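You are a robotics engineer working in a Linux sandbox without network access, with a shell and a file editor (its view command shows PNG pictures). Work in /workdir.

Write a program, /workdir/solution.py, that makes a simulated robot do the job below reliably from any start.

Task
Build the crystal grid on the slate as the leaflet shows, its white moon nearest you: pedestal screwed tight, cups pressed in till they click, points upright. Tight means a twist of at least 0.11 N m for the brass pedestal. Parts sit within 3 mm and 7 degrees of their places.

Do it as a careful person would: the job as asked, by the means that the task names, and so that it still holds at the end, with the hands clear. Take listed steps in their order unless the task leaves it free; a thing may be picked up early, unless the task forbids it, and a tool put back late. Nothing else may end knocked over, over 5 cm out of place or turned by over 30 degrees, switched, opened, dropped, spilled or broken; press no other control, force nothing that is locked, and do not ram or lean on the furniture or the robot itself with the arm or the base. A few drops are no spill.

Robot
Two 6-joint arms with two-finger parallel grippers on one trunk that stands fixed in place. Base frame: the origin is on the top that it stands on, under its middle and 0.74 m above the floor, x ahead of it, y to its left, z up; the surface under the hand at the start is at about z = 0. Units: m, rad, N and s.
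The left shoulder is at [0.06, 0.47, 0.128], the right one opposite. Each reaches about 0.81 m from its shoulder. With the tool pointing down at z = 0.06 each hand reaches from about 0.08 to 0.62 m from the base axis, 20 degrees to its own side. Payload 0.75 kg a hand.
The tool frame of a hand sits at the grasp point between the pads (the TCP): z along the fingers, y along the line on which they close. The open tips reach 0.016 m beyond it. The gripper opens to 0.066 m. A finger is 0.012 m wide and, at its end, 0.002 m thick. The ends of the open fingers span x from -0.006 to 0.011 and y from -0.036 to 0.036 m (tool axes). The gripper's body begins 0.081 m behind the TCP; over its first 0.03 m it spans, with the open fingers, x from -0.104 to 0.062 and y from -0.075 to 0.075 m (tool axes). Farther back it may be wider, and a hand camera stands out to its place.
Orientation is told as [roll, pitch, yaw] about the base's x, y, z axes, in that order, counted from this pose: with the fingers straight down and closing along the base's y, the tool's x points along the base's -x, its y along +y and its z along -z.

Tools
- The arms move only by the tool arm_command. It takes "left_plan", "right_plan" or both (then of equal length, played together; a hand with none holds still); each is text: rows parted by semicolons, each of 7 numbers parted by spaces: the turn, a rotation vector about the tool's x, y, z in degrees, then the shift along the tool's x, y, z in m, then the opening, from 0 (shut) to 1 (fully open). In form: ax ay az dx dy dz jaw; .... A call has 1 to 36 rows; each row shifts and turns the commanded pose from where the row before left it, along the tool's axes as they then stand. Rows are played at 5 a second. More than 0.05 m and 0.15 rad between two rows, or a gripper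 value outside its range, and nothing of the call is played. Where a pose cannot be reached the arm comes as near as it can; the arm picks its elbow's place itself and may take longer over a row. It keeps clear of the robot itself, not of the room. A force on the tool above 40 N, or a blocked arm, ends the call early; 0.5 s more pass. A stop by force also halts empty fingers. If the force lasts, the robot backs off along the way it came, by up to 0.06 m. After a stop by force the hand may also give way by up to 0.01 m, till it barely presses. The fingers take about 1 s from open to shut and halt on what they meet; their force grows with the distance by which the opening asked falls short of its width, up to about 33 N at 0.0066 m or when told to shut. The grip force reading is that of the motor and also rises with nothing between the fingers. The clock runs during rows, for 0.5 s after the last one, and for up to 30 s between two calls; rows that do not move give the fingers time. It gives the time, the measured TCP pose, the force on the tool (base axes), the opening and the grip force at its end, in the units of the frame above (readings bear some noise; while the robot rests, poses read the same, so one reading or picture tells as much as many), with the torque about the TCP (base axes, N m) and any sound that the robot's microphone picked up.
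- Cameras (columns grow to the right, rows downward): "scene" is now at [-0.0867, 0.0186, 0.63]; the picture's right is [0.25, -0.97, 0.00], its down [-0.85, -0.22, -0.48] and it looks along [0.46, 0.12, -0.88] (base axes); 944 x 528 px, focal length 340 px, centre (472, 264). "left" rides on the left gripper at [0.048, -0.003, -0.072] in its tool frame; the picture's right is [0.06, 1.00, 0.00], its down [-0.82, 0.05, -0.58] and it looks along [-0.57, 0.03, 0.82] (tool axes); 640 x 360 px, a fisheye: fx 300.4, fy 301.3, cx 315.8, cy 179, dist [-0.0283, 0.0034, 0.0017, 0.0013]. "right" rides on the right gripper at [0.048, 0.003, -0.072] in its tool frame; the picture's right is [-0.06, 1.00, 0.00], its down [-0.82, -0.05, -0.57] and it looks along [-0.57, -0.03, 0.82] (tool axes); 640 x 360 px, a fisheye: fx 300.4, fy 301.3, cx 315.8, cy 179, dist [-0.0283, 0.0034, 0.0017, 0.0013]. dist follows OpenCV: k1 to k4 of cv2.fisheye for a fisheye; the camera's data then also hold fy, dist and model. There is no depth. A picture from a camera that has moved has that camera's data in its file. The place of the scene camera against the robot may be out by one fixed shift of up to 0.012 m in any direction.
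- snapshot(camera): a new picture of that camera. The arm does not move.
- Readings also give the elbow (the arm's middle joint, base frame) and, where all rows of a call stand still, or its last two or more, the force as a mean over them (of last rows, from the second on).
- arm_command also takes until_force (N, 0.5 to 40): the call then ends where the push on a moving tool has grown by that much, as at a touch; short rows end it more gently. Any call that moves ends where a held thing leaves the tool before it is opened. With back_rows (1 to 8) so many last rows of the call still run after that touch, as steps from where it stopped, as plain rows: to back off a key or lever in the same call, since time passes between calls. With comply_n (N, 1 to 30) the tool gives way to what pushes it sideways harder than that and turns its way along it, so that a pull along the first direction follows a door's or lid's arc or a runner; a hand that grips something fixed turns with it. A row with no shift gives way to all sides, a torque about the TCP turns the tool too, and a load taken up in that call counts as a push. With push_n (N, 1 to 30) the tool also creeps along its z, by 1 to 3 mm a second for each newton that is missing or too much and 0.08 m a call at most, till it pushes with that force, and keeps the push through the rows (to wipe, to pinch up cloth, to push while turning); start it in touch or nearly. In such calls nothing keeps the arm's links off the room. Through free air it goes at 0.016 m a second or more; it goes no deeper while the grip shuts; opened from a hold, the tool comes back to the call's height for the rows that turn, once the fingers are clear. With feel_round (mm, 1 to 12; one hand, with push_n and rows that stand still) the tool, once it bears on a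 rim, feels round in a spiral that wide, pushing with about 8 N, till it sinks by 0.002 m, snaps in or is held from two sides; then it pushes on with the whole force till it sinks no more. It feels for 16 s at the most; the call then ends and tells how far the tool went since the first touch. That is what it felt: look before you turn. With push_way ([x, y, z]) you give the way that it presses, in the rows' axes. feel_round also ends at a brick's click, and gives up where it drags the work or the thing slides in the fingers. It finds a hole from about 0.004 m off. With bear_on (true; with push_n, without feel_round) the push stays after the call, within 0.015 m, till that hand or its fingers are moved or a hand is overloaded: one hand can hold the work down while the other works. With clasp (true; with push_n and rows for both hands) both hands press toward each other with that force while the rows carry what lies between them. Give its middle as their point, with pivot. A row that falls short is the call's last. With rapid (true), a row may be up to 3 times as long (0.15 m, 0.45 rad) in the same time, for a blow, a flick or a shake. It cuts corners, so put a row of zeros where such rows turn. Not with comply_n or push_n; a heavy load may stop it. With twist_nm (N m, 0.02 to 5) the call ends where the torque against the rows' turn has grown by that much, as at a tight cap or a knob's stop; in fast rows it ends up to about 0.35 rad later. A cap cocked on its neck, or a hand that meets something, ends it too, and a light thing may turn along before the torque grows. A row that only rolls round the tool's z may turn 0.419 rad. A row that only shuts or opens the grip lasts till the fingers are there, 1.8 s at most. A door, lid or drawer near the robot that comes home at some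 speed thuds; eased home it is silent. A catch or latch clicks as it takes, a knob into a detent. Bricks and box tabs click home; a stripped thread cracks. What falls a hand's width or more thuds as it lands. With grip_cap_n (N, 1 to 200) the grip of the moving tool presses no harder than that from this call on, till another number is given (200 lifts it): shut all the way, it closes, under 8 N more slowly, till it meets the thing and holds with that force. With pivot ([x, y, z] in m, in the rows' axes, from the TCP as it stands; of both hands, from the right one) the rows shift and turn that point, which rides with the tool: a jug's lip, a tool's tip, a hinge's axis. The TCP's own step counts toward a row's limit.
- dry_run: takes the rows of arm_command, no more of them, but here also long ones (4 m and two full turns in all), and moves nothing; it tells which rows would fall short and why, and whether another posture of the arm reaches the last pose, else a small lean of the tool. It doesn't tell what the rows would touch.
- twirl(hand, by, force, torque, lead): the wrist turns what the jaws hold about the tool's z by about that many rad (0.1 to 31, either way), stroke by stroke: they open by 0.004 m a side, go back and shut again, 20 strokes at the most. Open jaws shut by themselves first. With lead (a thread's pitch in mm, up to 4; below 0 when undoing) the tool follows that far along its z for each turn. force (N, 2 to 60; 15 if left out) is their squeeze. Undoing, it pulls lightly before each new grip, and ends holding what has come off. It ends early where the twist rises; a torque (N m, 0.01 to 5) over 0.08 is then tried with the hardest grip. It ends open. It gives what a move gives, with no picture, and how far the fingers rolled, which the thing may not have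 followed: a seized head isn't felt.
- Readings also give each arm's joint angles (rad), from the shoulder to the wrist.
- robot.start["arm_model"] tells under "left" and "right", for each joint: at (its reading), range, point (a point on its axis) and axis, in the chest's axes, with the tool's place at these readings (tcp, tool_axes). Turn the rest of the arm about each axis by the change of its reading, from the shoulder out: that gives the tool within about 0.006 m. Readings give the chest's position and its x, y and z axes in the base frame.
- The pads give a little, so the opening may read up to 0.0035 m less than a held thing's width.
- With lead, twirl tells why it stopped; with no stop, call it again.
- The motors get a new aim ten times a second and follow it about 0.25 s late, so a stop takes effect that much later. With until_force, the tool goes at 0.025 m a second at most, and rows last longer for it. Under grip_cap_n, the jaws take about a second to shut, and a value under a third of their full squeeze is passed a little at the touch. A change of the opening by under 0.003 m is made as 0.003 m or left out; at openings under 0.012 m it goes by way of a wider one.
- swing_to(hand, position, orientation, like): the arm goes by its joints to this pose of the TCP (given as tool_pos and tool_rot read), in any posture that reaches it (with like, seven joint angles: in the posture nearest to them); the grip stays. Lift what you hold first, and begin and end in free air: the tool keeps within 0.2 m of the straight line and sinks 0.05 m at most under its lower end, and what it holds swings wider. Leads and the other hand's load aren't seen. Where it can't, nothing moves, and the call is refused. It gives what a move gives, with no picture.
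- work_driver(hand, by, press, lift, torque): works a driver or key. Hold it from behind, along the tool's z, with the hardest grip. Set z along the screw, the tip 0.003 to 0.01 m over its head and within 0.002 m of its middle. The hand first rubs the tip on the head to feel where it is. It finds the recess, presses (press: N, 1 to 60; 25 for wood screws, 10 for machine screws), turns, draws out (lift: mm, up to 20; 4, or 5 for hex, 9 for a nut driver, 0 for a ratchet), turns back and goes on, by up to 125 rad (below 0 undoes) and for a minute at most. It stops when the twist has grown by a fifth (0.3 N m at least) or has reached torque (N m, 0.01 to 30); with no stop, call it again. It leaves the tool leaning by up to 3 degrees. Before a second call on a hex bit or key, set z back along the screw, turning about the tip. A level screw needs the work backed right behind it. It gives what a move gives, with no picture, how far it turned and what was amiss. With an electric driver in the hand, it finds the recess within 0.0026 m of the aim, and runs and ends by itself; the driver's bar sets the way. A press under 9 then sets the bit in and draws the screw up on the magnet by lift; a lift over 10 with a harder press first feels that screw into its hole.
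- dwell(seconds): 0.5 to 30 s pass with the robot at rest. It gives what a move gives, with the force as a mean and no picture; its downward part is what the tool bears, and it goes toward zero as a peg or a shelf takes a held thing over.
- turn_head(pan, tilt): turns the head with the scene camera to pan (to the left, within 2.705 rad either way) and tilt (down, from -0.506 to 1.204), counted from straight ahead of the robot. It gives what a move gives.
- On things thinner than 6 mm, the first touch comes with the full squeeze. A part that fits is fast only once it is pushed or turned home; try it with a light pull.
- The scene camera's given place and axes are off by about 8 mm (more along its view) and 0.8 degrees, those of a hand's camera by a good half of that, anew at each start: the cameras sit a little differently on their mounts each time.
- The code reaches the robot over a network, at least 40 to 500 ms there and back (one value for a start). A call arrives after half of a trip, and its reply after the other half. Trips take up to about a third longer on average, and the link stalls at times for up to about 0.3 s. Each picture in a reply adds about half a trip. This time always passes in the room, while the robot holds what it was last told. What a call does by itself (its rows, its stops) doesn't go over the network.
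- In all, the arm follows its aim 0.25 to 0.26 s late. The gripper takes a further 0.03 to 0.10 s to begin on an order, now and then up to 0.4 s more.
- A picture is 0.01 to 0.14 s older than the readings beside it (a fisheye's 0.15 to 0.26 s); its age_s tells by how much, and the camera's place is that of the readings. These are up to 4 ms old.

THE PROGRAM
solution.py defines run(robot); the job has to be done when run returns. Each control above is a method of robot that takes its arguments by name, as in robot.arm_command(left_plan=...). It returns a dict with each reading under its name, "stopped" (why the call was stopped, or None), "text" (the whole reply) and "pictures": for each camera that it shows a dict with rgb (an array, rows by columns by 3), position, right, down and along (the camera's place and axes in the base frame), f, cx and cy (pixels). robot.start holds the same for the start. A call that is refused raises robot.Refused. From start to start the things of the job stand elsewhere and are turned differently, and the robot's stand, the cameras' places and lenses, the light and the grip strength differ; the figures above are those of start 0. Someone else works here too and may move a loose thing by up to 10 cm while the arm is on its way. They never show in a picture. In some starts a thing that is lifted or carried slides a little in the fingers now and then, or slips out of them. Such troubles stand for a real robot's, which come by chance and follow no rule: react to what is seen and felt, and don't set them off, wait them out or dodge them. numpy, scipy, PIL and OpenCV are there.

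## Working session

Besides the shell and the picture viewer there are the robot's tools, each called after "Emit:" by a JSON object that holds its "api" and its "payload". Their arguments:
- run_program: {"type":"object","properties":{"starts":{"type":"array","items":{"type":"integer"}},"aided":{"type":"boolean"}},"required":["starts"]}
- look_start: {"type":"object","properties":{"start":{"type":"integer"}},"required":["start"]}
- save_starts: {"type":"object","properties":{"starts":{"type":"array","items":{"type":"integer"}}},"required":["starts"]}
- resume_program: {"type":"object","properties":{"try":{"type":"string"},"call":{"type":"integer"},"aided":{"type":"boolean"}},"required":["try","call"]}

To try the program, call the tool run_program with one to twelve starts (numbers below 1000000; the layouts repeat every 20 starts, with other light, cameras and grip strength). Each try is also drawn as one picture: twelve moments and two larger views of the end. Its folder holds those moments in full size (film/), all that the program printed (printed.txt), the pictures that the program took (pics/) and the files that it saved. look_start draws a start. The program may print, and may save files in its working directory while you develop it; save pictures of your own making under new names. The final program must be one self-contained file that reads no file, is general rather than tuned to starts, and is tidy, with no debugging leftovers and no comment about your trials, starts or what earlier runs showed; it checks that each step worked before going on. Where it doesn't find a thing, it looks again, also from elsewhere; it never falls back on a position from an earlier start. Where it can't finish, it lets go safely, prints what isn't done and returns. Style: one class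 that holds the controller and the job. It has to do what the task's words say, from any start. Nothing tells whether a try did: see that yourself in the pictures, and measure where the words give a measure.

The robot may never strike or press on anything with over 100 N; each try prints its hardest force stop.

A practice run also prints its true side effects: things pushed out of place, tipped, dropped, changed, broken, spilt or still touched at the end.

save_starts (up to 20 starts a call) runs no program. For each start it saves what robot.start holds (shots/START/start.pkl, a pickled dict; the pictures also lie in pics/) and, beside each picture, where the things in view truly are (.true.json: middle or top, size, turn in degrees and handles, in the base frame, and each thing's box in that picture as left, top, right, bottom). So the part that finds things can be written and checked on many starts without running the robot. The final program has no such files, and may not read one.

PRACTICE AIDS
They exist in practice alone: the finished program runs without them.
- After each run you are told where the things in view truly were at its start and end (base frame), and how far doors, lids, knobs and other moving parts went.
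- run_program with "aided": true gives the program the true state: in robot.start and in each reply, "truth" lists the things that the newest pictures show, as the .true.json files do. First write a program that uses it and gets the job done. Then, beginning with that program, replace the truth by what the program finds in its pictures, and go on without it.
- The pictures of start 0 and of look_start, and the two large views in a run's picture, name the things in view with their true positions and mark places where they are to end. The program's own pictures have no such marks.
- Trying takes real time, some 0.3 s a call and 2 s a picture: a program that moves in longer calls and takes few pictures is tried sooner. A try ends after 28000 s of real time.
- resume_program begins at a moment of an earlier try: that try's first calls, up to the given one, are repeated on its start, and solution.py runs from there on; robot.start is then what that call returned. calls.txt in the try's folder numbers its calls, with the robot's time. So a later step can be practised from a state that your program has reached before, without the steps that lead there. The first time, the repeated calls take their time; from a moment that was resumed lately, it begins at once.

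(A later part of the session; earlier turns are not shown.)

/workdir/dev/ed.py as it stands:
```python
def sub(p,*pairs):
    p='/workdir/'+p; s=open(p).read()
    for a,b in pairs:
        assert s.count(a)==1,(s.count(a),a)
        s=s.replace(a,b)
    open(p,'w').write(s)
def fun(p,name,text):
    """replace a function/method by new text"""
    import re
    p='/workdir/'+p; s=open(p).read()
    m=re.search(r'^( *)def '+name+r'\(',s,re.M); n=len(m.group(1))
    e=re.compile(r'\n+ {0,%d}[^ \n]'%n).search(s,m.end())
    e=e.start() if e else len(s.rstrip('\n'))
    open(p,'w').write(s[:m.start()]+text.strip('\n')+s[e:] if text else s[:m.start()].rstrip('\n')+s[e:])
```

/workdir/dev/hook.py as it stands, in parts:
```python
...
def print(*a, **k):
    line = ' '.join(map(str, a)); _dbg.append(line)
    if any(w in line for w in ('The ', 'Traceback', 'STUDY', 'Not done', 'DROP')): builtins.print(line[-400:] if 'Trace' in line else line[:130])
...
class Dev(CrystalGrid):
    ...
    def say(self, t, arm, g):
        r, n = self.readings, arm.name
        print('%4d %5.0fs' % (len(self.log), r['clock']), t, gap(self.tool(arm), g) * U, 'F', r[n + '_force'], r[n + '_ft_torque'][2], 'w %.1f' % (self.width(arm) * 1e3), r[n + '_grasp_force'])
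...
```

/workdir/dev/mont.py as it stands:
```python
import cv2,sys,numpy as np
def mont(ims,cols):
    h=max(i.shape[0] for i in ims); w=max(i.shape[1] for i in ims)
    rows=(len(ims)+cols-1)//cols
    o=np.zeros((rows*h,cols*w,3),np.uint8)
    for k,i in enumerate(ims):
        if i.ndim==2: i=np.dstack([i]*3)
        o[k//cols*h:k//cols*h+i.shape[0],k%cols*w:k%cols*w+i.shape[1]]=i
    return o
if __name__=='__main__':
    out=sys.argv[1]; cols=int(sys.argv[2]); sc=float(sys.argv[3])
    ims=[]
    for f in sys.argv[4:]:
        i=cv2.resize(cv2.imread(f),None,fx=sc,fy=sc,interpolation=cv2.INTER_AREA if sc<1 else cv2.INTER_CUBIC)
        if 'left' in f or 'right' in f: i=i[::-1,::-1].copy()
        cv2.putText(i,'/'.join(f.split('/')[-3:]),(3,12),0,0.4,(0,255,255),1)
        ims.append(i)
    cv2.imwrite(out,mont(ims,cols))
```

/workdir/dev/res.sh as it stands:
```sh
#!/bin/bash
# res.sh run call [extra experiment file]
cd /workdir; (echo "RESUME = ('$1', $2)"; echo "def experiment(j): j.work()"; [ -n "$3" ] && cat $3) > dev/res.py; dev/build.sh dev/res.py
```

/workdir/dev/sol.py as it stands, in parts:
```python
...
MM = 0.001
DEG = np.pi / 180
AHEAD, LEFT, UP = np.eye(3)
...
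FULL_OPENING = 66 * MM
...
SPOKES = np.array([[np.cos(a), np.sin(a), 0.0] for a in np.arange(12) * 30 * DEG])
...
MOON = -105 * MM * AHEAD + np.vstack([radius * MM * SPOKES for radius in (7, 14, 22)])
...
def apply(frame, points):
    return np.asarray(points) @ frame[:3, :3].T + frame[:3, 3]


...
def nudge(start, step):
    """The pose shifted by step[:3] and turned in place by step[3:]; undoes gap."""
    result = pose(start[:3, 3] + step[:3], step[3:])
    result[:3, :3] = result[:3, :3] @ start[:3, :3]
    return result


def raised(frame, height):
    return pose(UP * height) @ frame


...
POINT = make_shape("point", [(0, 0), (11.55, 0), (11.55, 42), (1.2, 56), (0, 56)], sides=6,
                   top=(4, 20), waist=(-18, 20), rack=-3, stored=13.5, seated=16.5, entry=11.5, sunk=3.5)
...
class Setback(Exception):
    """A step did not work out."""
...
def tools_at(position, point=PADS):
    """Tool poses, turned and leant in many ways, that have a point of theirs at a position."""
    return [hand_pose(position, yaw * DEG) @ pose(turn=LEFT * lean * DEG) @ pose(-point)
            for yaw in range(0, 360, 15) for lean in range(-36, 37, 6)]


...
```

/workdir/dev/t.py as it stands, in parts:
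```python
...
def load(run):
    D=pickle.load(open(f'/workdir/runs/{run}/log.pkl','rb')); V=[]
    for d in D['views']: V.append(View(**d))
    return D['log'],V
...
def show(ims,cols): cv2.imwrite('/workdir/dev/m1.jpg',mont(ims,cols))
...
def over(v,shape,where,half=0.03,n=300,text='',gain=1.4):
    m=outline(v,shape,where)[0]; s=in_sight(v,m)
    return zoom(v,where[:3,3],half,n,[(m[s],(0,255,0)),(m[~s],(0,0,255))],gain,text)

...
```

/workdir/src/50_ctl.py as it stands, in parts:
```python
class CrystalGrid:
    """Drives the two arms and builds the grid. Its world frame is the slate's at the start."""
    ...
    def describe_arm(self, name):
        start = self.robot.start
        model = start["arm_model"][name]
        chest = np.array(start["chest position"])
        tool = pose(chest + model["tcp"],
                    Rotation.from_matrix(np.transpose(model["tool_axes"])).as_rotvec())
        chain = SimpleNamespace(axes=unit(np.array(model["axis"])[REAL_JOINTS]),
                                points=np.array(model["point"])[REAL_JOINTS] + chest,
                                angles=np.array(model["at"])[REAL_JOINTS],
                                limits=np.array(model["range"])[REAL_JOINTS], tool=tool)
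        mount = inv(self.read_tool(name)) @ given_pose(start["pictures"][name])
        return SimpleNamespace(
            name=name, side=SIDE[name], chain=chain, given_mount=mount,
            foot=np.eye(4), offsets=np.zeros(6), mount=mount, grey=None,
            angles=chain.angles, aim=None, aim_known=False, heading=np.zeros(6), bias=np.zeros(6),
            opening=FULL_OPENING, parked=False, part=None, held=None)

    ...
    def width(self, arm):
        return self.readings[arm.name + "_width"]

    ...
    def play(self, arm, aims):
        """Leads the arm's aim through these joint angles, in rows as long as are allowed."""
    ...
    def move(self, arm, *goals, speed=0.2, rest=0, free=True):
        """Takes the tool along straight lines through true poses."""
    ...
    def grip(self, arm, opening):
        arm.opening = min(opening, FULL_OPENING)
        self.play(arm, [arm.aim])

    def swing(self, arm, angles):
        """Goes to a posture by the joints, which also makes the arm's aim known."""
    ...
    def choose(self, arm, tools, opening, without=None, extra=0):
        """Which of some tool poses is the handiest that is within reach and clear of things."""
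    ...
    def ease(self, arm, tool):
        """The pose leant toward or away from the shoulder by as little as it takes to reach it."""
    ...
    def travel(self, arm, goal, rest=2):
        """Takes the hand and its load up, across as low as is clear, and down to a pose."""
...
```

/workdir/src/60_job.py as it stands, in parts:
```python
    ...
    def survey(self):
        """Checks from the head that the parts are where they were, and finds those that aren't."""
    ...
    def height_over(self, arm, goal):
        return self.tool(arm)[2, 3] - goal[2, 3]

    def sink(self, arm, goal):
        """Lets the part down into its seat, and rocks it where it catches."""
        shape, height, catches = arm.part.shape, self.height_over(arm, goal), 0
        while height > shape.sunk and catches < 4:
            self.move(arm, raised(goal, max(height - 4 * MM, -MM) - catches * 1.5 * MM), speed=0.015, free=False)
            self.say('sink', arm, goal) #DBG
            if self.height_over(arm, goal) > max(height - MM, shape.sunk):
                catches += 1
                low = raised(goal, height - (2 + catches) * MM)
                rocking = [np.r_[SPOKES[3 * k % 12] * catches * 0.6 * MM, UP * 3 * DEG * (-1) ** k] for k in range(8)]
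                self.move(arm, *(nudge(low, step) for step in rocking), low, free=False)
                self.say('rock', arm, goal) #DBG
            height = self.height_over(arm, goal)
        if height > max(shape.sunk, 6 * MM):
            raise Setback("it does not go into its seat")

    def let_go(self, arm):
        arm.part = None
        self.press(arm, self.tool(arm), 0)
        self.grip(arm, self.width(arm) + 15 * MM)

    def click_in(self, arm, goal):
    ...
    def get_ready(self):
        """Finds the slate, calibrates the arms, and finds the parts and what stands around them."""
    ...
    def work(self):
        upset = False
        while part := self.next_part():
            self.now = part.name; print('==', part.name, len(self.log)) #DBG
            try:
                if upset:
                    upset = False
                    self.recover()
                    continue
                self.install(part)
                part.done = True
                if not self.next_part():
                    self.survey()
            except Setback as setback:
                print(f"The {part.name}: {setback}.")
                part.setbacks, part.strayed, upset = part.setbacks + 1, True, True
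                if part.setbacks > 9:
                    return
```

```bash
cd /workdir && grep -vE "^ *[0-9]+ +[0-9]+s (sink|at grasp|lined)|  slate" runs/017_start0/dbg.txt | cut -c1-220 | head -220
```

```text
== brass pedestal 39
  choose 0.03 of 0.03 lean 0 yaw 6
  far  [-0.7 -0.2  0.   0.   0.1  0. ] 0.69 0.85
  choose 0.03 of 0.03 lean 0 yaw -4
  grip pitch 0 cost 0.00
  near [ 0.3 -0.  -0.3  0.   0.2  0. ] 0.73
  45    85s gripped [-0.6  0.1 -0.6 -0.   0.1 -0.3] F [1.8, -1.2, 7.3] -0.07 w 31.2 32.7
  choose 0.02 of 0.02 lean 0 yaw -4
  held [ -1.    0.  -23.4] -> [-0.   0.1 -0.5 -0.2 -0.2 -0. ] 0.60 | [-0.   0.1 -0.5 -0.2 -0.2 -0. ] 0.60 w 31.2 
  89   137s stroke [ 0.2  0.3 -1.2  0.2 -0.   0.3] F [-0.9, -0.2, 3.5] 0.1 w 32.0 32.5
 124   178s stroke [ 0.1  0.1 -0.5  0.1 -0.   0.3] F [-0.2, 0.9, 7.7] 0.08 w 31.2 32.7
 157   218s stroke [-0.2 -0.5 -0.3 -0.3 -0.   0. ] F [-1.3, 3.6, 1.2] 0.09 w 32.8 32.9
[0.11, 0.08, 0.08, 0.06, 0.06, 0.07, 0.08, 0.06, 0.08, 0.07, 0.09, 0.07, 0.15, 0.06, 0.06, 0.08, 0.05, 0.11, 0.07, 0.09, 0.07, 0.09, 0.05, 0.08, 0.23, 0.22, 0.28, 0.26, 0.26, 0.4] 0.08
 186   250s tight [ 0.3 -0.6 -0.9 -0.3  0.   1.1] F [0.5, -3.6, 6.1] 0.4 w 32.8 33.4
  PUT [ 0.1  0.2 -0.1  0.3  0.1  0. ] 0.70 0.81
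== brass cup 190
  choose 0.03 of 0.03 lean 0 yaw 6
  far  [ 0.4  0.9 -0.  -0.   0.  -0. ] 0.76 0.93
  choose 0.02 of 0.11 lean 0 yaw -4
  grip pitch 0 cost 0.00
  near [ 0.  -0.5  0.4 -0.1  0.1  0. ] 0.69
 196   265s gripped [-0.3 -0.   0.8 -0.2  0.   0. ] F [-0.8, -1.6, 4.3] 0.03 w 22.6 33.3
  choose 0.01 of 0.01 lean 0 yaw -2
  held [ -1.4   0.  -17.3] -> [-0.3  0.1  0.7 -0.   0.2 -0. ] 0.53 | [-0.5  0.1  1.  -0.  -0.2  0. ] 0.53 w 22.6 
  [209] arm_command ['heard: snap']
 209   280s press 12 [ 0.2  0.2  0.5  0.  -0.2 -0. ] F [2.3, -1.7, 16.5] -0.08 w 22.6 32.8
  PUT [ 0.3 -0.2  0.1 -0.1  0.1  0. ] 0.72 0.80
== brass cup 213
  choose 0.01 of 0.01 lean 0 yaw 2
  far  [0.6 0.8 0.  0.  0.  0. ] 0.71 0.97
  choose 0.03 of 0.19 lean 0 yaw 5
  grip pitch 0 cost 0.00
  near [-0.  -0.2  0.  -0.  -0.  -0. ] 0.70
 220   295s gripped [-0.1  0.3 -0.5  0.1 -0.   0. ] F [-2.2, 2.4, 0.1] -0.01 w 22.6 33.0
  choose 0.03 of 0.03 lean 0 yaw 6
  held [ -1.1   0.  -16. ] -> [-0.4  0.1  0.1 -0.   0.5 -0. ] 0.53 | [-0.8  0.1  0.5 -0.  -0.1  0. ] 0.53 w 22.6 
  [228] arm_command ['heard: snap']
 228   305s press 12 [0.4 0.1 0.8 0.1 0.  0. ] F [1.0, -2.0, 15.6] -0.08 w 22.6 33.7
  PUT [ 0.3 -0.1  0.  -0.  -0.1 -0. ] 0.69 0.73
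== brass cup 232
  choose 0.00 of 0.00 lean 0 yaw -1
  far  [ 0.6  0.8 -0.  -0.   0.   0. ] 0.67 0.98
  choose 0.01 of 0.11 lean 0 yaw 2
  grip pitch 0 cost 0.00
  near [-0.1 -0.1 -0.  -0.  -0.   0. ] 0.70
 240   321s gripped [ 0.8 -0.8 -0.3 -0.3 -0.2  0. ] F [0.3, -3.2, -0.7] 0.01 w 21.8 33.2
  choose 0.03 of 0.03 lean 0 yaw 5
  held [ -2.6   0.  -16.2] -> [-0.4  0.   0.2 -0.1  0.4  0. ] 0.52 | [-0.8  0.   0.7 -0.1 -0.2  0. ] 0.53 w 21.8 
 255   338s press 12 [ 0.3 -0.3  1.2 -0.1 -0.1  0.1] F [1.5, -2.0, 13.4] 0.0 w 21.8 33.1
  [256] arm_command ['heard: snap']
 256   340s press 18 [ 0.4 -0.4 -0.1 -0.  -0.   0.1] F [1.7, -3.4, 19.0] -0.08 w 21.8 32.7
  PUT [ 0.1 -0.3  0.  -0.1  0.1 -0. ] 0.70 0.77
== brass cup 260
  choose 0.01 of 0.01 lean 0 yaw 1
  far  [ 0.4 -1.  -0.  -0.  -0.   0. ] 0.77 0.93
  choose 0.01 of 0.10 lean 0 yaw -1
  grip pitch 0 cost 0.00
  near [-0.3 -0.1  0.3 -0.   0.   0. ] 0.72
 267   362s gripped [ 0.3 -0.4 -0.5  0.1 -0.1 -0.1] F [-0.4, 0.9, 6.6] 0.08 w 21.8 33.7
  choose 0.03 of 0.03 lean 0 yaw -5
  held [ -1.2   0.  -16. ] -> [ 0.2  0.1  0.1  0.   0.1 -0. ] 0.69 | [ 0.4  0.1 -0.1  0.   0.5  0. ] 0.69 w 21.8 
 277   375s press 12 [ 0.   0.1  1.6  0.4 -0.   0. ] F [0.3, 0.5, 13.9] 0.01 w 21.8 32.6
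  [278] arm_command ['heard: snap']
 278   376s press 18 [-0.1 -0.1  0.7  0.3 -0.   0. ] F [-0.1, 2.0, 21.0] 0.0 w 21.8 32.9
  PUT [ 0.1  0.4  0.   0.3 -0.  -0. ] 0.75 0.66
== brass cup 282
  choose 0.01 of 0.01 lean 0 yaw -2
  far  [ 0.4  1.  -0.  -0.   0.1 -0. ] 0.77 0.94
  choose 0.03 of 0.19 lean 0 yaw -5
  grip pitch 0 cost 0.00
  near [-0.4 -0.3  0.1 -0.1  0.   0. ] 0.72
 288   391s gripped [-0.7 -0.4 -0.3 -0.1  0.1 -0.1] F [-1.0, 1.9, 4.3] 0.05 w 22.2 33.1
  choose 0.03 of 0.03 lean 0 yaw -5
  held [ -0.7   0.  -16.2] -> [-0.3  0.  -0.3 -0.   0.  -0. ] 0.62 | [-0.6  0.   0.1 -0.  -0.5  0. ] 0.63 w 22.2 
  [297] arm_command ['heard: snap']
 297   402s press 12 [ 0.4  0.1  0.7  0.1 -0.2 -0.1] F [0.9, 2.1, 17.9] -0.01 w 22.2 33.4
  PUT [ 0.2  0.4  0.   0.4 -0.1  0. ] 0.78 0.73
== brass cup 301
  choose 0.03 of 0.03 lean 0 yaw -7
  far  [ 2.3 -1.4 -0.  -0.   0.  -0. ] 0.79 0.94
  choose 0.02 of 0.11 lean 0 yaw 4
  grip pitch 0 cost 0.00
  near [-0.2  0.   0.3  0.   0.  -0. ] 0.74
 307   416s gripped [-0.7 -0.5 -0.2  0.   0.   0. ] F [0.9, 0.5, 3.5] -0.02 w 22.6 33.2
  choose 0.01 of 0.01 lean 0 yaw 2
  held [ -0.7   0.  -16.3] -> [-0.   0.1  0.3  0.   0.4 -0. ] 0.62 | [-0.   0.1  0.3  0.   0.4 -0. ] 0.62 w 22.6 
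  [316] arm_command ['heard: snap']
 316   428s press 12 [-0.1 -0.1  0.6  0.  -0.1  0. ] F [-0.9, -2.5, 14.6] 0.08 w 22.6 33.0
  PUT [ 0.2  0.1  0.1  0.2 -0.1  0. ] 0.77 0.76
== pink point 320
  choose 0.10 of 0.10 lean 0 yaw -19
  far  [ 3.7 -2.4  0.  -0.1  0.1 33.8] 0.57 0.86
  choose 0.01 of 0.01 lean 0 yaw 0
  grip pitch 0 cost 0.00
  near [-0.   0.   0.2  0.1 -0.4 -0.1] 0.62
 326   444s gripped [-0.2  0.2  0.5  0.1 -0.1  0.1] F [0.5, 1.0, 3.0] 0.02 w 18.7 33.6
  choose 0.02 of 0.02 lean 0 yaw -4
  held [ -1.4   0.  -12.5] -> [ 0.2  0.1 -0.1  0.5  0.2  0.1] 0.50 | [ 0.2  0.1 -0.1  0.5  0.2  0.1] 0.50 w 18.7 
  PUT [-0.2 -0.6  0.1 -0.3  0.1 -0.1] 0.57 0.68
== pink point 338
  choose 1.00 of 1.00 lean 18 yaw -11
  far  [ 2.4 -2.3 -0.  -0.1 -0.3 -0.6] 0.59 0.82
  choose 1.40 of 1.40 lean 18 yaw -4
  grip pitch 18 cost 0.45
  near [-0.7  0.1  0.9 -0.   0.2 -0.5] 0.62
 347   478s gripped [ 0.4  0.6 -0.5  0.3  0.  -0.2] F [0.0, 2.9, 0.6] 0.01 w 18.7 33.1
  choose 1.00 of 1.00 lean 18 yaw -12
  held [ -1.1   0.  -11.6] -> [-0.3  0.2  0.6 -0.1  0.1 -0.1] 0.56 | [-0.3  0.2  0.6 -0.1  0.1 -0.1] 0.56 w 18.7 
  PUT [ 0.3 -0.5  0.   0.  -0.2  0.1] 0.57 0.92
== white point 359
  choose 0.35 of 0.35 lean 0 yaw -68
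  far  [ 2.8 -2.8  0.  -0.   0.  15.2] 0.59 0.56
  choose 0.62 of 0.62 lean 6 yaw -29
  grip pitch 6 cost 0.15
  near [-0.1  0.4  0.6  0.  -0.1  0.8] 0.67
 365   511s gripped [-0.3  0.3  0.1  0.   0.1 -0.1] F [1.1, -0.5, 3.7] -0.02 w 18.7 32.9
  choose 0.34 of 0.34 lean 6 yaw -5
  held [ -0.8   0.  -12.1] -> [ 0.3  0.1 -0.1  0.2 -0.3  0. ] 0.55 | [ 0.3  0.1 -0.1  0.2 -0.3  0. ] 0.55 w 18.7 
  PUT [-0.6  0.1  0.1  0.   0.1  0.1] 0.65 0.41
== white point 376
  choose 0.09 of 0.09 lean 0 yaw 17
  far  [ 2.4 -2.   0.   0.   0.  42.7] 0.53 0.49
  choose 0.08 of 0.08 lean 0 yaw 16
  grip pitch 0 cost 0.00
  near [-0.3 -0.2  1.9  0.  -0.3  0. ] 0.61
 385   544s gripped [ 0.7 -0.5 -0.5  0.  -0.1  0.2] F [-0.2, 2.3, 0.3] 0.0 w 18.7 32.9
  choose 0.03 of 0.03 lean 0 yaw 5
  held [ -2.3   0.  -11.5] -> [-0.2  0.   0.4  0.2 -0.2  0. ] 0.20 | [ 0.9 -0.1 11.   0.3 -3.3  0.1] 0.49 w 18.7 SLID
 395   560s rock [-0.3  0.3  6.2  0.2  0.1 -0.1] F [1.0, -0.8, 2.7] -0.11 w 18.7 33.4
 397   563s rock [ 0.2 -0.3  6.1 -0.1  0.1 -0.2] F [1.0, -0.9, 2.2] -0.04 w 18.7 33.2
 399   567s rock [ 0.4 -0.7  6.1 -0.  -0.  -0.3] F [1.3, -2.3, 4.2] -0.1 w 18.7 32.5
 401   571s rock [ 0.8 -1.6  6.2 -0.5 -0.3 -0.3] F [2.2, -2.3, 5.9] -0.05 w 18.7 32.5
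The white point: it does not go into its seat.
== white point 401
== white point 402
  choose 0.36 of 0.36 lean 3 yaw 5
  held [ -3.2  -0.1 -22.4] -> [-0.1  0.   2.2  0.   5.8  0. ] 0.51 | [-0.9  0.1  4.   0.   6.7 -0. ] 0.52 w 18.7 
  PUT [ 0.2  0.1  0.1  0.8  0.6 -0. ] 0.63 0.70
== pink point 412
  choose 0.47 of 0.47 lean 0 yaw 90
  far  [ 3.4 -0.1  0.   0.2 -0.1 25.3] 0.50 0.51
  choose 0.52 of 0.52 lean 6 yaw 10
  grip pitch 6 cost 0.15
  near [ 0.1 -0.2  0.6 -0.1  0.  -0.5] 0.63
 418   602s gripped [-0.3  0.7 -0.4  0.  -0.2  0.1] F [0.9, 0.5, 2.4] 0.01 w 18.7 33.1
  choose 0.38 of 0.38 lean 6 yaw 12
  held [ -0.5   0.  -11.6] -> [-0.1  0.   0.1  0.4 -0.3  0.1] 0.51 | [-0.1  0.   0.1  0.4 -0.3  0.1] 0.51 w 18.7 
 425   615s rock [ 0.8 -0.6  8.9 -0.  -0.1 -0.3] F [2.8, -3.8, -0.4] -0.12 w 18.7 32.8
  PUT [ 0.1 -0.6  0.  -0.4 -0.5  0.1] 0.56 0.97
== white point 431
  choose 1.00 of 1.00 lean 18 yaw 11
  far  [ 2.9 -0.3  0.   0.1 -0.2  8.7] 0.62 0.33
  choose 1.45 of 1.45 lean 18 yaw 12
  grip pitch 18 cost 0.45
  near [-0.1 -0.1  0.8  0.2  0.1 -0.9] 0.76
 437   634s gripped [-0.3  0.1 -0.1 -0.1 -0.   0.2] F [0.7, -0.2, 1.1] 0.06 w 18.7 32.5
  choose 1.03 of 1.03 lean 18 yaw 18
  held [ -0.    0.  -11.7] -> [ 0.3  0.1 -0.3  0.  -0.2  0.1] 0.53 | [ 0.3  0.1 -0.3  0.  -0.2  0.1] 0.53 w 18.7 
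  PUT [ 0.4 -0.4  0.   0.1  0.1  0.1] 0.64 0.47
== orange ball 455
  choose 0.07 of 0.07 lean 0 yaw 13
  far  [ 1.2  0.3 -0.   0.   0.   0.1] 0.76 0.99
  choose 0.01 of 0.01 lean 0 yaw -1
  grip pitch 0 cost 0.00
  near [-0.2 -0.7 -2.  -0.  -0.   0.1] 0.84
 462   672s gripped [ 0.4 -0.1 -0.1 -0.4 -0.   0.3] F [-1.0, 1.3, 0.0] -0.01 w 28.1 33.6
  choose 0.03 of 0.03 lean 0 yaw 5
  held [-1.8  0.  -6.9] -> [ 0.3 -0.1 -0.6  0.   0.3  0. ] 0.77 | [  0.4  -0.1  -0.9  -0.  -30.2  -0. ] 0.78 w 28.1 
  choose 0.03 of 0.03 lean 0 yaw 5
  PUT [ 0.2 -0.2 -0.1 -0.  -0.  -0. ] 0.89 0.35
== blue ball 471
  choose 0.00 of 0.00 lean 0 yaw -1
  far  [ 0.5 -1.2 -0.1 -0.  -0.  -0.1] 0.91 0.99
  choose 0.01 of 0.01 lean 0 yaw 2
  grip pitch 0 cost 0.00
  near [ 0.3 -0.1 -0.7 -0.   0.  -0.2] 0.91
 477   693s gripped [ 0.2 -0.4  0.6 -0.2 -0.   0.1] F [-0.5, -2.5, 4.7] -0.03 w 28.1 32.6
  choose 0.04 of 0.04 lean 0 yaw 7
  held [-1.9  0.  -7.6] -> [ 0.6  0.1 -1.1  0.   0.   0. ] 0.73 | [ 0.6  0.1 -1.1  0.  18.3 -0. ] 0.71 w 28.1 
  choose 0.04 of 0.04 lean 0 yaw 7
  PUT [ 0.1 -0.  -0.1  0.  -0.   0. ] 0.79 0.17
== green ball 488
  choose 0.22 of 0.22 lean 0 yaw 42
  far  [ 0.1 -0.6 -0.1 -0.  -0.  -0.1] 0.87 1.00
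  choose 0.00 of 0.00 lean 0 yaw 0
  grip pitch 0 cost 0.00
  near [ 0.2 -0.1 -0.2 -0.  -0.  -0.1] 0.84
 494   722s gripped [ 0.3  0.2  0.7 -0.2 -0.  -0.3] F [-1.1, -1.6, 5.5] 0.02 w 28.1 32.9
  choose 0.33 of 0.33 lean 6 yaw 4
  held [-1.5  0.  -7.7] -> [ 0.4  0.2 -1.2 -0.   0.2 -0. ] 0.70 | [  0.4   0.1  -1.2   0.  -24.    0. ] 0.71 w 28.1 
  choose 0.33 of 0.33 lean 6 yaw 4
 502   737s rock [ 0.  -0.3  3.3 -0.4  0.   0.2] F [4.6, -8.2, 3.3] -0.12 w 28.1 33.6
 504   741s rock [ 0.2 -0.3  3.2 -0.2 -0.2  0.1] F [3.5, -5.5, 3.6] -0.13 w 28.1 32.9
 506   745s rock [ 0.3 -0.2  3.1 -0.3 -0.2 -0.2] F [3.9, -5.8, 5.1] -0.04 w 28.1 33.4
 508   749s rock [ 0.4 -0.4  3.2 -0.4 -0.1 -0. ] F [3.0, -4.6, 5.3] -0.05 w 28.1 32.1
  PUT [-0.1 -0.3 -0.1 -0.  -0.  -0. ] 0.77 0.36
== yellow ball 512
  choose 0.22 of 0.22 lean 0 yaw -42
  far  [-0.5  0.9 -0.1 -0.   0.  -0. ] 0.88 0.92
  choose 0.00 of 0.00 lean 0 yaw 0
  grip pitch 0 cost 0.00
  near [ 0.6  0.4 -0.8 -0.   0.   0.1] 0.84
 519   770s gripped [-0.1 -0.5  0.   0.   0.2  0.1] F [-2.8, -1.9, 6.9] -0.04 w 28.1 33.0
  choose 0.33 of 0.33 lean 6 yaw -4
  held [-1.  0. -7.] -> [ 0.2  0.3 -0.1 -0.  -0.1 -0. ] 0.71 | [  0.3   0.2  -0.3   0.  -12.    0. ] 0.73 w 28.1 
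  choose 0.33 of 0.33 lean 6 yaw -4
  PUT [0.2 1.2 0.  0.  0.  0. ] 0.87 0.31
== red ball 528
  choose 0.07 of 0.07 lean 0 yaw -13
  far  [ 0.8  0.7 -0.1 -0.  -0.  -0. ] 0.83 0.97
  choose 0.01 of 0.01 lean 0 yaw 1
  grip pitch 0 cost 0.00
  near [-0.4  0.5 -1.3 -0.   0.   0.1] 0.85
 535   799s gripped [-0.2 -0.7 -0.3 -0.2  0.1 -0.1] F [-0.3, -1.0, -0.2] 0.05 w 28.1 32.8
  choose 0.04 of 0.04 lean 0 yaw -7
  held [-0.7  0.  -6.7] -> [ 0.6  0.2 -1.1 -0.  -0.3 -0. ] 0.69 | [ 0.5  0.2 -1.  -0.  11.9 -0. ] 0.72 w 28.1 
  choose 0.04 of 0.04 lean 0 yaw -7
  PUT [-0.1  0.8  0.   0.   0.   0. ] 0.85 0.36
== teal ball 544
  choose 0.00 of 0.00 lean 0 yaw 1
```

```bash
cd /workdir && sed -n '/== white point 376/,/== pink point 412/p;/== green ball/,/== yellow/p;/== teal/,$p' runs/017_start0/dbg.txt | cut -c1-200; cat > dev/f1.py <<'E'
from t import *
L,V=load('017_start0')
ims=[]
for v in V:
    if 376<v.call<=412 and getattr(v,'what','') in ('held','put','near'):
        ims.append(over(v,POINT,v.where,0.04,450,f'{v.call} {v.what}'))
        if v.what=='held': ims.append(over(v,POINT,v.elsewhere,0.04,450,f'{v.call} else'))
show(ims,3)
E
cd dev && python3 f1.py
```

```text
== white point 376
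  choose 0.09 of 0.09 lean 0 yaw 17
  far  [ 2.4 -2.   0.   0.   0.  42.7] 0.53 0.49
  choose 0.08 of 0.08 lean 0 yaw 16
  grip pitch 0 cost 0.00
  near [-0.3 -0.2  1.9  0.  -0.3  0. ] 0.61
 384   542s at grasp [ 0.6 -0.2 -0.6 -0.1 -0.1  0.1] F [2.0, 0.1, -2.1] -0.05 w 37.1 0.0
 385   544s gripped [ 0.7 -0.5 -0.5  0.  -0.1  0.2] F [-0.2, 2.3, 0.3] 0.0 w 18.7 32.9
  choose 0.03 of 0.03 lean 0 yaw 5
  held [ -2.3   0.  -11.5] -> [-0.2  0.   0.4  0.2 -0.2  0. ] 0.20 | [ 0.9 -0.1 11.   0.3 -3.3  0.1] 0.49 w 18.7 SLID
  slate [ 0.2 -1.  -0.1  0.  -0.  -0. ] 2119
 390   552s lined up [ 0.1  0.5 13.7  0.4  0.  -0. ] F [-3.8, 6.2, -0.1] -0.05 w 18.7 33.4
 391   554s sink [ 0.1  0.4 10.6  0.2  0.1  0. ] F [0.6, 0.2, 2.6] 0.02 w 18.7 32.6
 392   555s sink [-0.2  0.6  8.2 -0.  -0.  -0. ] F [0.7, 1.4, 2.7] -0.05 w 18.7 33.2
 393   556s sink [-0.4  0.6  6.1  0.1  0.  -0. ] F [-1.2, 2.8, 5.1] -0.01 w 18.7 33.0
 394   557s sink [-0.4  0.6  6.1 -0.  -0.  -0. ] F [-0.4, 0.6, 9.2] 0.01 w 18.7 32.9
 395   560s rock [-0.3  0.3  6.2  0.2  0.1 -0.1] F [1.0, -0.8, 2.7] -0.11 w 18.7 33.4
 396   561s sink [ 0.1 -0.2  5.9 -0.  -0.  -0. ] F [0.8, 0.2, 11.9] 0.01 w 18.7 33.2
 397   563s rock [ 0.2 -0.3  6.1 -0.1  0.1 -0.2] F [1.0, -0.9, 2.2] -0.04 w 18.7 33.2
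 398   564s sink [ 0.2 -0.4  6.  -0.1 -0.1 -0. ] F [-1.4, 3.1, 11.9] -0.06 w 18.7 32.9
 399   567s rock [ 0.4 -0.7  6.1 -0.  -0.  -0.3] F [1.3, -2.3, 4.2] -0.1 w 18.7 32.5
 400   568s sink [ 0.7 -1.3  6.  -0.4 -0.2 -0. ] F [-1.5, 4.5, 12.2] -0.1 w 18.7 32.6
 401   571s rock [ 0.8 -1.6  6.2 -0.5 -0.3 -0.3] F [2.2, -2.3, 5.9] -0.05 w 18.7 32.5
The white point: it does not go into its seat.
== white point 401
== white point 402
  choose 0.36 of 0.36 lean 3 yaw 5
  held [ -3.2  -0.1 -22.4] -> [-0.1  0.   2.2  0.   5.8  0. ] 0.51 | [-0.9  0.1  4.   0.   6.7 -0. ] 0.52 w 18.7 
  slate [ 0.1 -1.2 -0.1 -0.  -0.  -0.1] 2083
 405   577s lined up [ 0.4 -0.1 12.7  0.3  0.3  0.1] F [2.8, -6.2, -1.1] -0.09 w 18.7 32.6
 406   578s sink [0.2 0.2 9.4 0.  0.1 0.1] F [1.9, -2.6, -0.2] -0.03 w 18.7 32.6
 407   579s sink [ 0.4  0.2  6.4  0.  -0.   0.1] F [-0.4, -0.7, 1.9] 0.06 w 18.7 32.9
 408   580s sink [ 0.1  0.3  3.2  0.1  0.  -0. ] F [1.0, 0.8, 3.2] 0.04 w 18.7 33.3
  slate [ 0.  -1.4 -0.  -0.1 -0.  -0.1] 2164
  PUT [ 0.2  0.1  0.1  0.8  0.6 -0. ] 0.63 0.70
== pink point 412
== green ball 488
  choose 0.22 of 0.22 lean 0 yaw 42
  far  [ 0.1 -0.6 -0.1 -0.  -0.  -0.1] 0.87 1.00
  choose 0.00 of 0.00 lean 0 yaw 0
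  grip pitch 0 cost 0.00
  near [ 0.2 -0.1 -0.2 -0.  -0.  -0.1] 0.84
 493   720s at grasp [ 0.5 -0.6  1.5 -0.3 -0.2 -0.4] F [-0.1, -0.3, 1.6] 0.05 w 48.4 0.0
 494   722s gripped [ 0.3  0.2  0.7 -0.2 -0.  -0.3] F [-1.1, -1.6, 5.5] 0.02 w 28.1 32.9
  choose 0.33 of 0.33 lean 6 yaw 4
  held [-1.5  0.  -7.7] -> [ 0.4  0.2 -1.2 -0.   0.2 -0. ] 0.70 | [  0.4   0.1  -1.2   0.  -24.    0. ] 0.71 w 28.1 
  slate [-0.1 -1.1 -0.1 -0.2  0.1  0. ] 1278
  choose 0.33 of 0.33 lean 6 yaw 4
 499   732s lined up [-0.6 -0.8  6.7 -0.1 -0.1 -0.1] F [2.5, -5.4, 0.3] -0.01 w 28.1 32.9
 500   734s sink [-0.7 -0.7  3.6  0.  -0.  -0.1] F [1.4, -3.9, 2.4] -0.07 w 28.1 32.9
 501   735s sink [-0.6 -0.7  3.5 -0.   0.1 -0.1] F [1.0, -1.1, 2.7] -0.01 w 28.1 33.1
 502   737s rock [ 0.  -0.3  3.3 -0.4  0.   0.2] F [4.6, -8.2, 3.3] -0.12 w 28.1 33.6
 503   738s sink [-0.1 -0.4  3.2 -0.4 -0.1  0.1] F [0.6, -0.4, 9.2] 0.03 w 28.1 32.2
 504   741s rock [ 0.2 -0.3  3.2 -0.2 -0.2  0.1] F [3.5, -5.5, 3.6] -0.13 w 28.1 32.9
 505   742s sink [ 0.1 -0.3  3.1 -0.3 -0.2  0.2] F [-5.9, 9.1, 7.6] 0.0 w 28.1 33.0
 506   745s rock [ 0.3 -0.2  3.1 -0.3 -0.2 -0.2] F [3.9, -5.8, 5.1] -0.04 w 28.1 33.4
 507   746s sink [ 0.2 -0.3  3.  -0.4 -0.3  0.1] F [-3.2, 7.2, 10.1] -0.08 w 28.1 32.7
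 508   749s rock [ 0.4 -0.4  3.2 -0.4 -0.1 -0. ] F [3.0, -4.6, 5.3] -0.05 w 28.1 32.1
  slate [ 0.  -1.2 -0.1 -0.1  0.  -0. ] 1219
  PUT [-0.1 -0.3 -0.1 -0.  -0.  -0. ] 0.77 0.36
== yellow ball 512
== teal ball 544
  choose 0.00 of 0.00 lean 0 yaw 1
  far  [-0.1  0.5  0.1 -0.   0.   0. ] 0.91 0.99
  choose 0.01 of 0.01 lean 0 yaw -2
  grip pitch 0 cost 0.00
  near [-0.3  0.   0.6 -0.  -0.  -0.2] 0.84
 551   827s at grasp [ 0.6 -0.4 -0.1  0.   0.2 -0.3] F [1.9, 2.1, -0.7] -0.02 w 48.0 0.1
 552   828s gripped [ 0.4 -0.3 -0.1 -0.1 -0.1 -0.1] F [2.6, 2.2, -0.2] -0.03 w 28.1 33.2
  choose 0.03 of 0.03 lean 0 yaw -5
  held [-1.5  0.  -6.9] -> [ 1.3  0.  -1.9  0.   0.1  0. ] 0.56 | [ 0.4 -0.   0.5  0.  11.9  0. ] 0.66 w 28.1 
  slate [ 0.2 -1.5 -0.1 -0.2 -0.  -0. ] 1758
  choose 0.03 of 0.03 lean 0 yaw -5
 556   835s lined up [-0.1  0.   6.4  0.1 -0.1 -0.1] F [0.8, 0.9, 1.2] 0.07 w 28.1 32.8
 557   836s sink [ 0.3  0.1  4.8  0.2 -0.2 -0. ] F [-0.5, -1.0, 9.4] 0.05 w 28.1 32.8
 558   837s sink [ 0.3  0.1  4.7  0.2 -0.2 -0. ] F [-0.8, -2.6, 13.8] 0.02 w 28.1 32.5
 559   839s rock [ 0.   0.1  4.7  0.1 -0.2 -0.2] F [-2.9, -6.9, 6.4] -0.07 w 28.1 33.5
 560   841s sink [ 0.1  0.3  4.6  0.2 -0.2 -0.1] F [-2.8, -4.5, 15.5] -0.01 w 28.1 32.8
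 561   843s rock [-0.2  0.2  4.5  0.2 -0.2 -0.1] F [-2.7, -7.5, 8.3] -0.1 w 28.1 32.5
 562   844s sink [-0.1  0.2  4.4  0.3 -0.3 -0.1] F [-0.8, -3.3, 16.5] -0.06 w 28.1 33.1
 563   847s rock [-0.2  0.3  4.5  0.3 -0.3 -0.1] F [-3.2, -9.5, 9.8] -0.1 w 28.1 33.1
 564   848s sink [-0.1  0.4  4.4  0.4 -0.3 -0. ] F [-1.8, -7.0, 19.3] -0.01 w 28.1 33.2
 565   851s rock [-0.3  0.4  4.4  0.1 -0.3 -0.2] F [-3.2, -10.7, 12.8] -0.12 w 28.1 33.1
  slate [ 0.5 -0.9 -0.   0.  -0.  -0.1] 2038
  PUT [-0.4  0.7  0.  -0.  -0.  -0. ] 0.86 0.37
== purple amethyst 569
  choose 0.03 of 0.03 lean 0 yaw -6
  far  [-1.1 -0.5  0.1  0.  -0.   0.1] 0.88 0.98
  choose 0.02 of 0.02 lean 0 yaw 3
  grip pitch 0 cost 0.00
  near [ 0.2 -0.1 -0.7  0.  -0.   0.4] 0.84
 575   865s at grasp [ 0.5  0.2  0.3 -0.  -0.1 -0. ] F [0.9, 0.8, 0.8] -0.07 w 62.0 0.0
 576   867s gripped [ 0.1  0.1  0.2  0.1 -0.1  0.2] F [0.2, -1.2, 0.1] -0.02 w 42.5 32.7
  choose 0.02 of 0.02 lean 0 yaw 4
  held [-1.6  0.  -5.2] -> [-0.1  0.3 -0.3  0.  -0.1  0. ] 0.62 | [ -0.4   0.4   0.2   0.  -23.7   0. ] 0.68 w 42.5 
  slate [ 0.6 -1.  -0.1 -0.  -0.  -0. ] 1803
  choose 0.02 of 0.02 lean 0 yaw 5
 580   874s lined up [-0.2  0.5  7.9 -0.  -0.1 -0.1] F [-0.4, 1.2, 0.8] -0.07 w 42.5 32.4
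 581   876s sink [-0.2  1.   6.6 -0.  -0.1 -0.1] F [-0.3, 2.0, 0.9] -0.05 w 42.5 32.5
 582   877s sink [-0.1  0.6  4.  -0.   0.  -0.2] F [1.2, 5.3, 0.1] -0.04 w 42.5 33.3
 583   878s sink [ 0.   0.5  1.9  0.1 -0.1  0.1] F [0.9, 2.2, 0.5] -0.06 w 42.5 32.8
  slate [ 0.8 -0.9 -0.1 -0.   0.  -0. ] 1829
  PUT [-0.   0.2  0.2  0.  -0.  -0. ] 0.68 0.32
  slate [ 0.4 -1.   0.2 -0.3 -0.1 -0.2] 621
```

View /workdir/dev/m1.jpg

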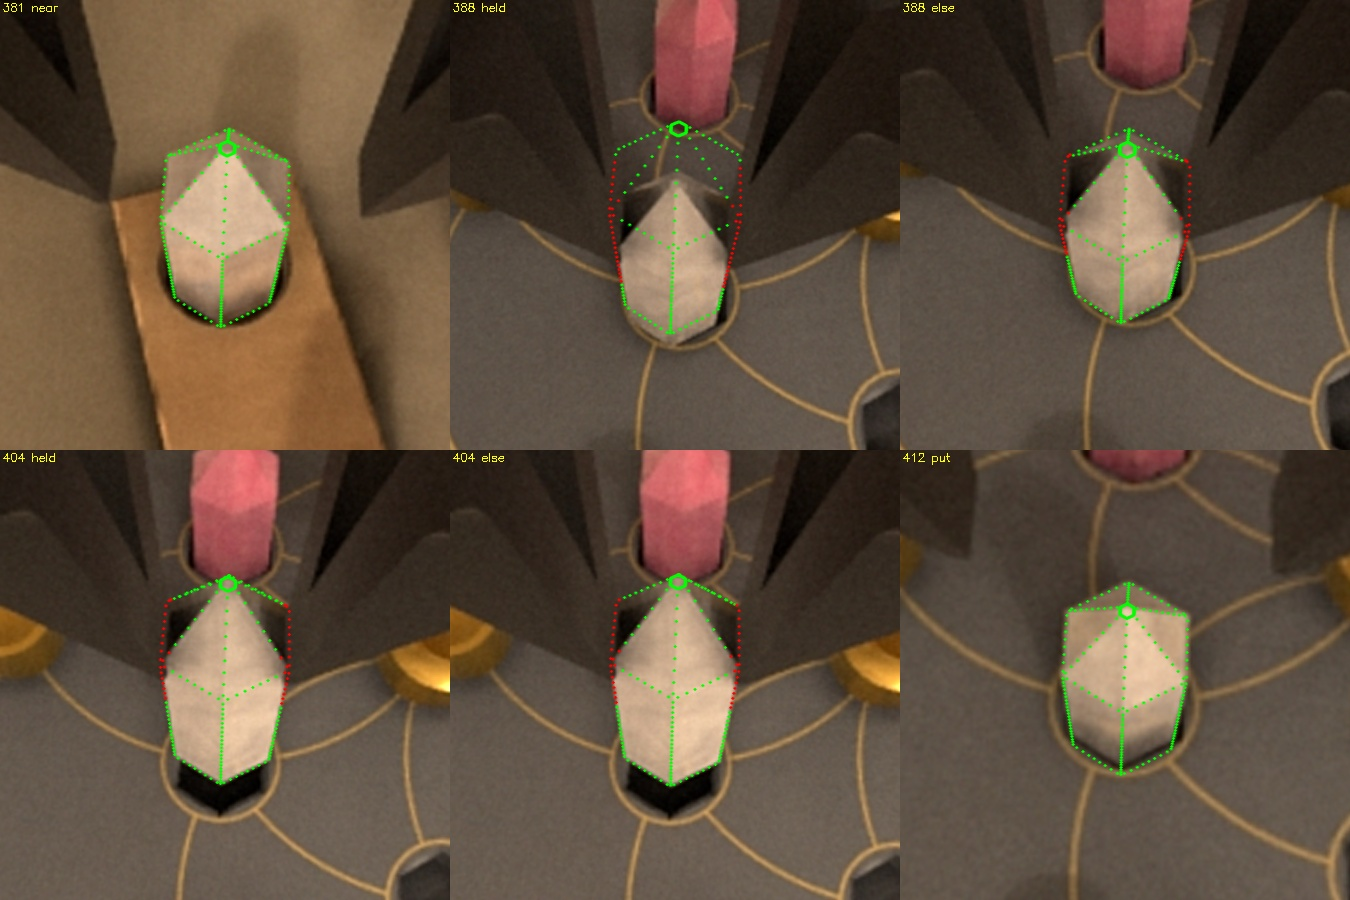

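```bash
cd /workdir && cat > dev/f2.py <<'E'
from ed import *
fun('src/60_job.py','sink','''
    def sink(self, arm, goal):
        """Lets the part down into its seat, and rocks it where it catches on the rim."""
        shape, height, catches = arm.part.shape, self.height_over(arm, goal), 0
        while height > shape.sunk:
            aim = max(height - 4 * MM, -MM) - catches * 1.5 * MM
            self.move(arm, raised(goal, aim), speed=0.015, free=False)
            self.say('sink', arm, goal) #DBG
            if self.height_over(arm, goal) > height - MM:
                if height < 7 * MM:
                    return
                catches += 1
                if catches > 3:
                    raise Setback("it does not go into its seat")
                low = raised(goal, height - (2 + catches) * MM)
                rocking = [np.r_[SPOKES[3 * k % 12] * catches * 0.7 * MM, UP * 3 * DEG * (-1) ** k]
                           for k in range(8)]
                self.move(arm, *(nudge(low, step) for step in rocking), low, free=False)
                self.say('rock', arm, goal) #DBG
            height = self.height_over(arm, goal)
''')
fun('src/60_job.py','build','''
    def set_down(self, arm):
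        """Lays the held part gently on the slate's moon, where there is room for it."""
        lowest = [(tool, apply(tool @ arm.held, arm.part.shape.skin)[:, 2].min())
                  for tool in tools_at(apply(self.slate, MOON).mean(axis=0), arm.held[:3, 3])]
        tools = [raised(tool, -level) for tool, level in lowest]
        goal = tools[self.choose(arm, tools, self.width(arm) + 15 * MM)]
        self.travel(arm, raised(goal, 20 * MM))
        self.move(arm, goal, speed=0.02, free=False)
        self.let_go(arm)
        self.back_off(arm)

    def give_up(self):
        """Empties and parks the hands as far as that works, and tells what is left to do."""
        for step in (self.back_off, self.set_down, self.park):
            for arm in self.arms.values():
                try:
                    if arm.part or step != self.set_down:
                        step(arm)
                except Setback as setback:
                    print(f"Clearing the {arm.name} hand: {setback}.")
        print("Not done:", ", ".join(part.name for part in self.parts if not part.done))

    def build(self):
        for _ in range(3):
            try:
                self.get_ready()
                break
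            except Setback as setback:
                print(f"Getting ready: {setback}.")
        else:
            return self.give_up()
        self.work()
''')
fun('src/60_job.py','recover','''
    def back_off(self, arm):
        """Takes a hand away from what it may be touching."""
        if not arm.parked:
            if not arm.part:
                self.grip(arm, max(arm.opening, self.width(arm) + 15 * MM))
            back = raised if arm.part else drawn_back
            self.move(arm, self.ease(arm, back(self.tool(arm), 0.04)), speed=0.06, free=False)
            if not arm.aim_known:
                self.swing(arm, arm.angles)

    def recover(self):
        """Frees the hands after a setback and, unless they still hold the part, looks around."""
        for arm in self.arms.values():
            self.back_off(arm)
        if not any(arm.part for arm in self.arms.values()):
            self.survey()
''')
sub('src/60_job.py',("""                if part.setbacks > 9:
                    return
""","""                if part.setbacks > 9:
                    return self.give_up()


def run(robot):
    CrystalGrid(robot).build()
"""))
sub('src/50_ctl.py',("aim=None, aim_known=False","aim=chain.angles, aim_known=False"))
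E
cd dev && python3 f2.py && cat >> hook.py <<'E'
DROPS = {}
def _play(self, arm, aims):
    f = getattr(self, 'drop_now', None)
    if f is None or not arm.part: return CrystalGrid.play(self, arm, aims)
    self.drop_now = None
    real = self.call; n = [0]
    def call(control, **k):
        key = arm.name + '_plan'; rows = k[key].split('; '); cut = int(f * len(rows))
        rows = [r if i < cut else r.rsplit(' ', 1)[0] + ' %.3f' % ((self.width(arm) + 9 * MM) / FULL_OPENING) for i, r in enumerate(rows)]
        del self.call
        return real(control, **{key: '; '.join(rows)})
    print('DROP', arm.part.name, '%.2f' % f, len(self.log))
    self.call = call
    CrystalGrid.play(self, arm, aims)
    CrystalGrid.play(self, arm, [arm.aim])
def _travel(self, arm, goal, **k):
    if arm.part and DROPS.get(arm.part.name):
        if not getattr(arm.part, 'dropped', False):
            self.drop_now = DROPS[arm.part.name].pop(0); arm.part.dropped = True
    return CrystalGrid.travel(self, arm, goal, **k)
Dev.play, Dev.travel = _play, _travel
def only(j, n):
    """work till n more parts are done"""
    goal = sum(p.done for p in j.parts) + n; nxt = CrystalGrid.next_part
    Dev.next_part = lambda s: None if sum(p.done for p in s.parts) >= goal else nxt(s)
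    j.work()
E
cat > x1.py <<'E'
DROPS.update({'pink point':[0.3]})
def experiment(j): only(j,1)
E
cd .. && dev/res.sh 017_start0 320 dev/x1.py; sed -n '318,323p' runs/017_start0/calls.txt | cut -c1-150; head -3 runs/017_start0/calls.txt | cut -c1-150
```

```text
318 430.8 s arm_command
319 432.7 s arm_command
320 432.9 s snapshot
321 437.1 s arm_command
322 437.4 s snapshot
323 440.7 s arm_command
1 2.1 s swing_to
2 3.3 s swing_to
3 4.7 s turn_head
```

Emit:
{"api": "resume_program", "payload": {"try": "017_start0", "call": 320, "aided": true}}

```text
start 0: the program ran to its end; ended at 547 s after 59 calls; force stops 0; side effects: none; picture: runs/018_start0/film.png
truly, at the start (base frame, m): amethyst ball middle [0.323, -0.23, 0.036], turned 90.0 degrees; red stone ball middle [0.176, -0.265, 0.03], turned 90.0 degrees; milky quartz point middle [0.118, 0.34, 0.039], turned 98.0 degrees; orange stone ball middle [0.176, 0.265, 0.03], turned 90.0 degrees; pink calcite point middle [0.183, 0.34, 0.039], turned 115.0 degrees; yellow stone ball middle [0.108, -0.265, 0.03], turned 90.0 degrees; milky quartz point middle [0.248, 0.34, 0.039], turned 132.0 degrees; green stone ball middle [0.108, 0.265, 0.03], turned 90.0 degrees; pink calcite point middle [0.118, -0.34, 0.039], turned 149.0 degrees; teal stone ball middle [0.244, -0.265, 0.03], turned 90.0 degrees; milky quartz point middle [0.183, -0.34, 0.039], turned 166.0 degrees; blue stone ball middle [0.244, 0.265, 0.03], turned 90.0 degrees; pink calcite point middle [0.248, -0.34, 0.039], turned -177.0 degrees; brass pedestal middle [0.323, 0.23, 0.037], turned 90.0 degrees; brass cup middle [0.118, 0.195, 0.025], turned 90.0 degrees; brass cup middle [0.178, 0.195, 0.025], turned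 90.0 degrees
truly, at the end (base frame, m): amethyst ball middle [0.323, -0.23, 0.036], turned 90.0 degrees; red stone ball middle [0.176, -0.265, 0.03], turned 90.0 degrees; milky quartz point middle [0.118, 0.34, 0.039], turned 98.0 degrees; orange stone ball middle [0.176, 0.265, 0.03], turned 90.0 degrees; pink calcite point middle [0.183, 0.34, 0.039], turned 115.0 degrees; yellow stone ball middle [0.108, -0.265, 0.03], turned 90.0 degrees; milky quartz point middle [0.248, 0.34, 0.039], turned 132.0 degrees; green stone ball middle [0.108, 0.265, 0.03], turned 90.0 degrees; pink calcite point middle [0.118, -0.34, 0.039], turned 149.0 degrees; teal stone ball middle [0.244, -0.265, 0.03], turned 90.0 degrees; milky quartz point middle [0.183, -0.34, 0.039], turned 166.0 degrees; blue stone ball middle [0.244, 0.265, 0.03], turned 90.0 degrees; pink calcite point middle [0.28, -0.001, 0.042], turned 90.0 degrees; brass pedestal middle [0.218, -0.001, 0.053], turned 46.0 degrees; brass cup middle [0.125, 0.053, 0.028], turned 90.0 degrees; brass cup middle [0.218, 0.107, 0.028], turned 90.0 degrees
DROP pink point 0.30 327
The pink point: it slipped out of the right hand.
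  STUDY pink point [  88.7 -316.9   -7.3] tilt 88 0.72 0.99
```

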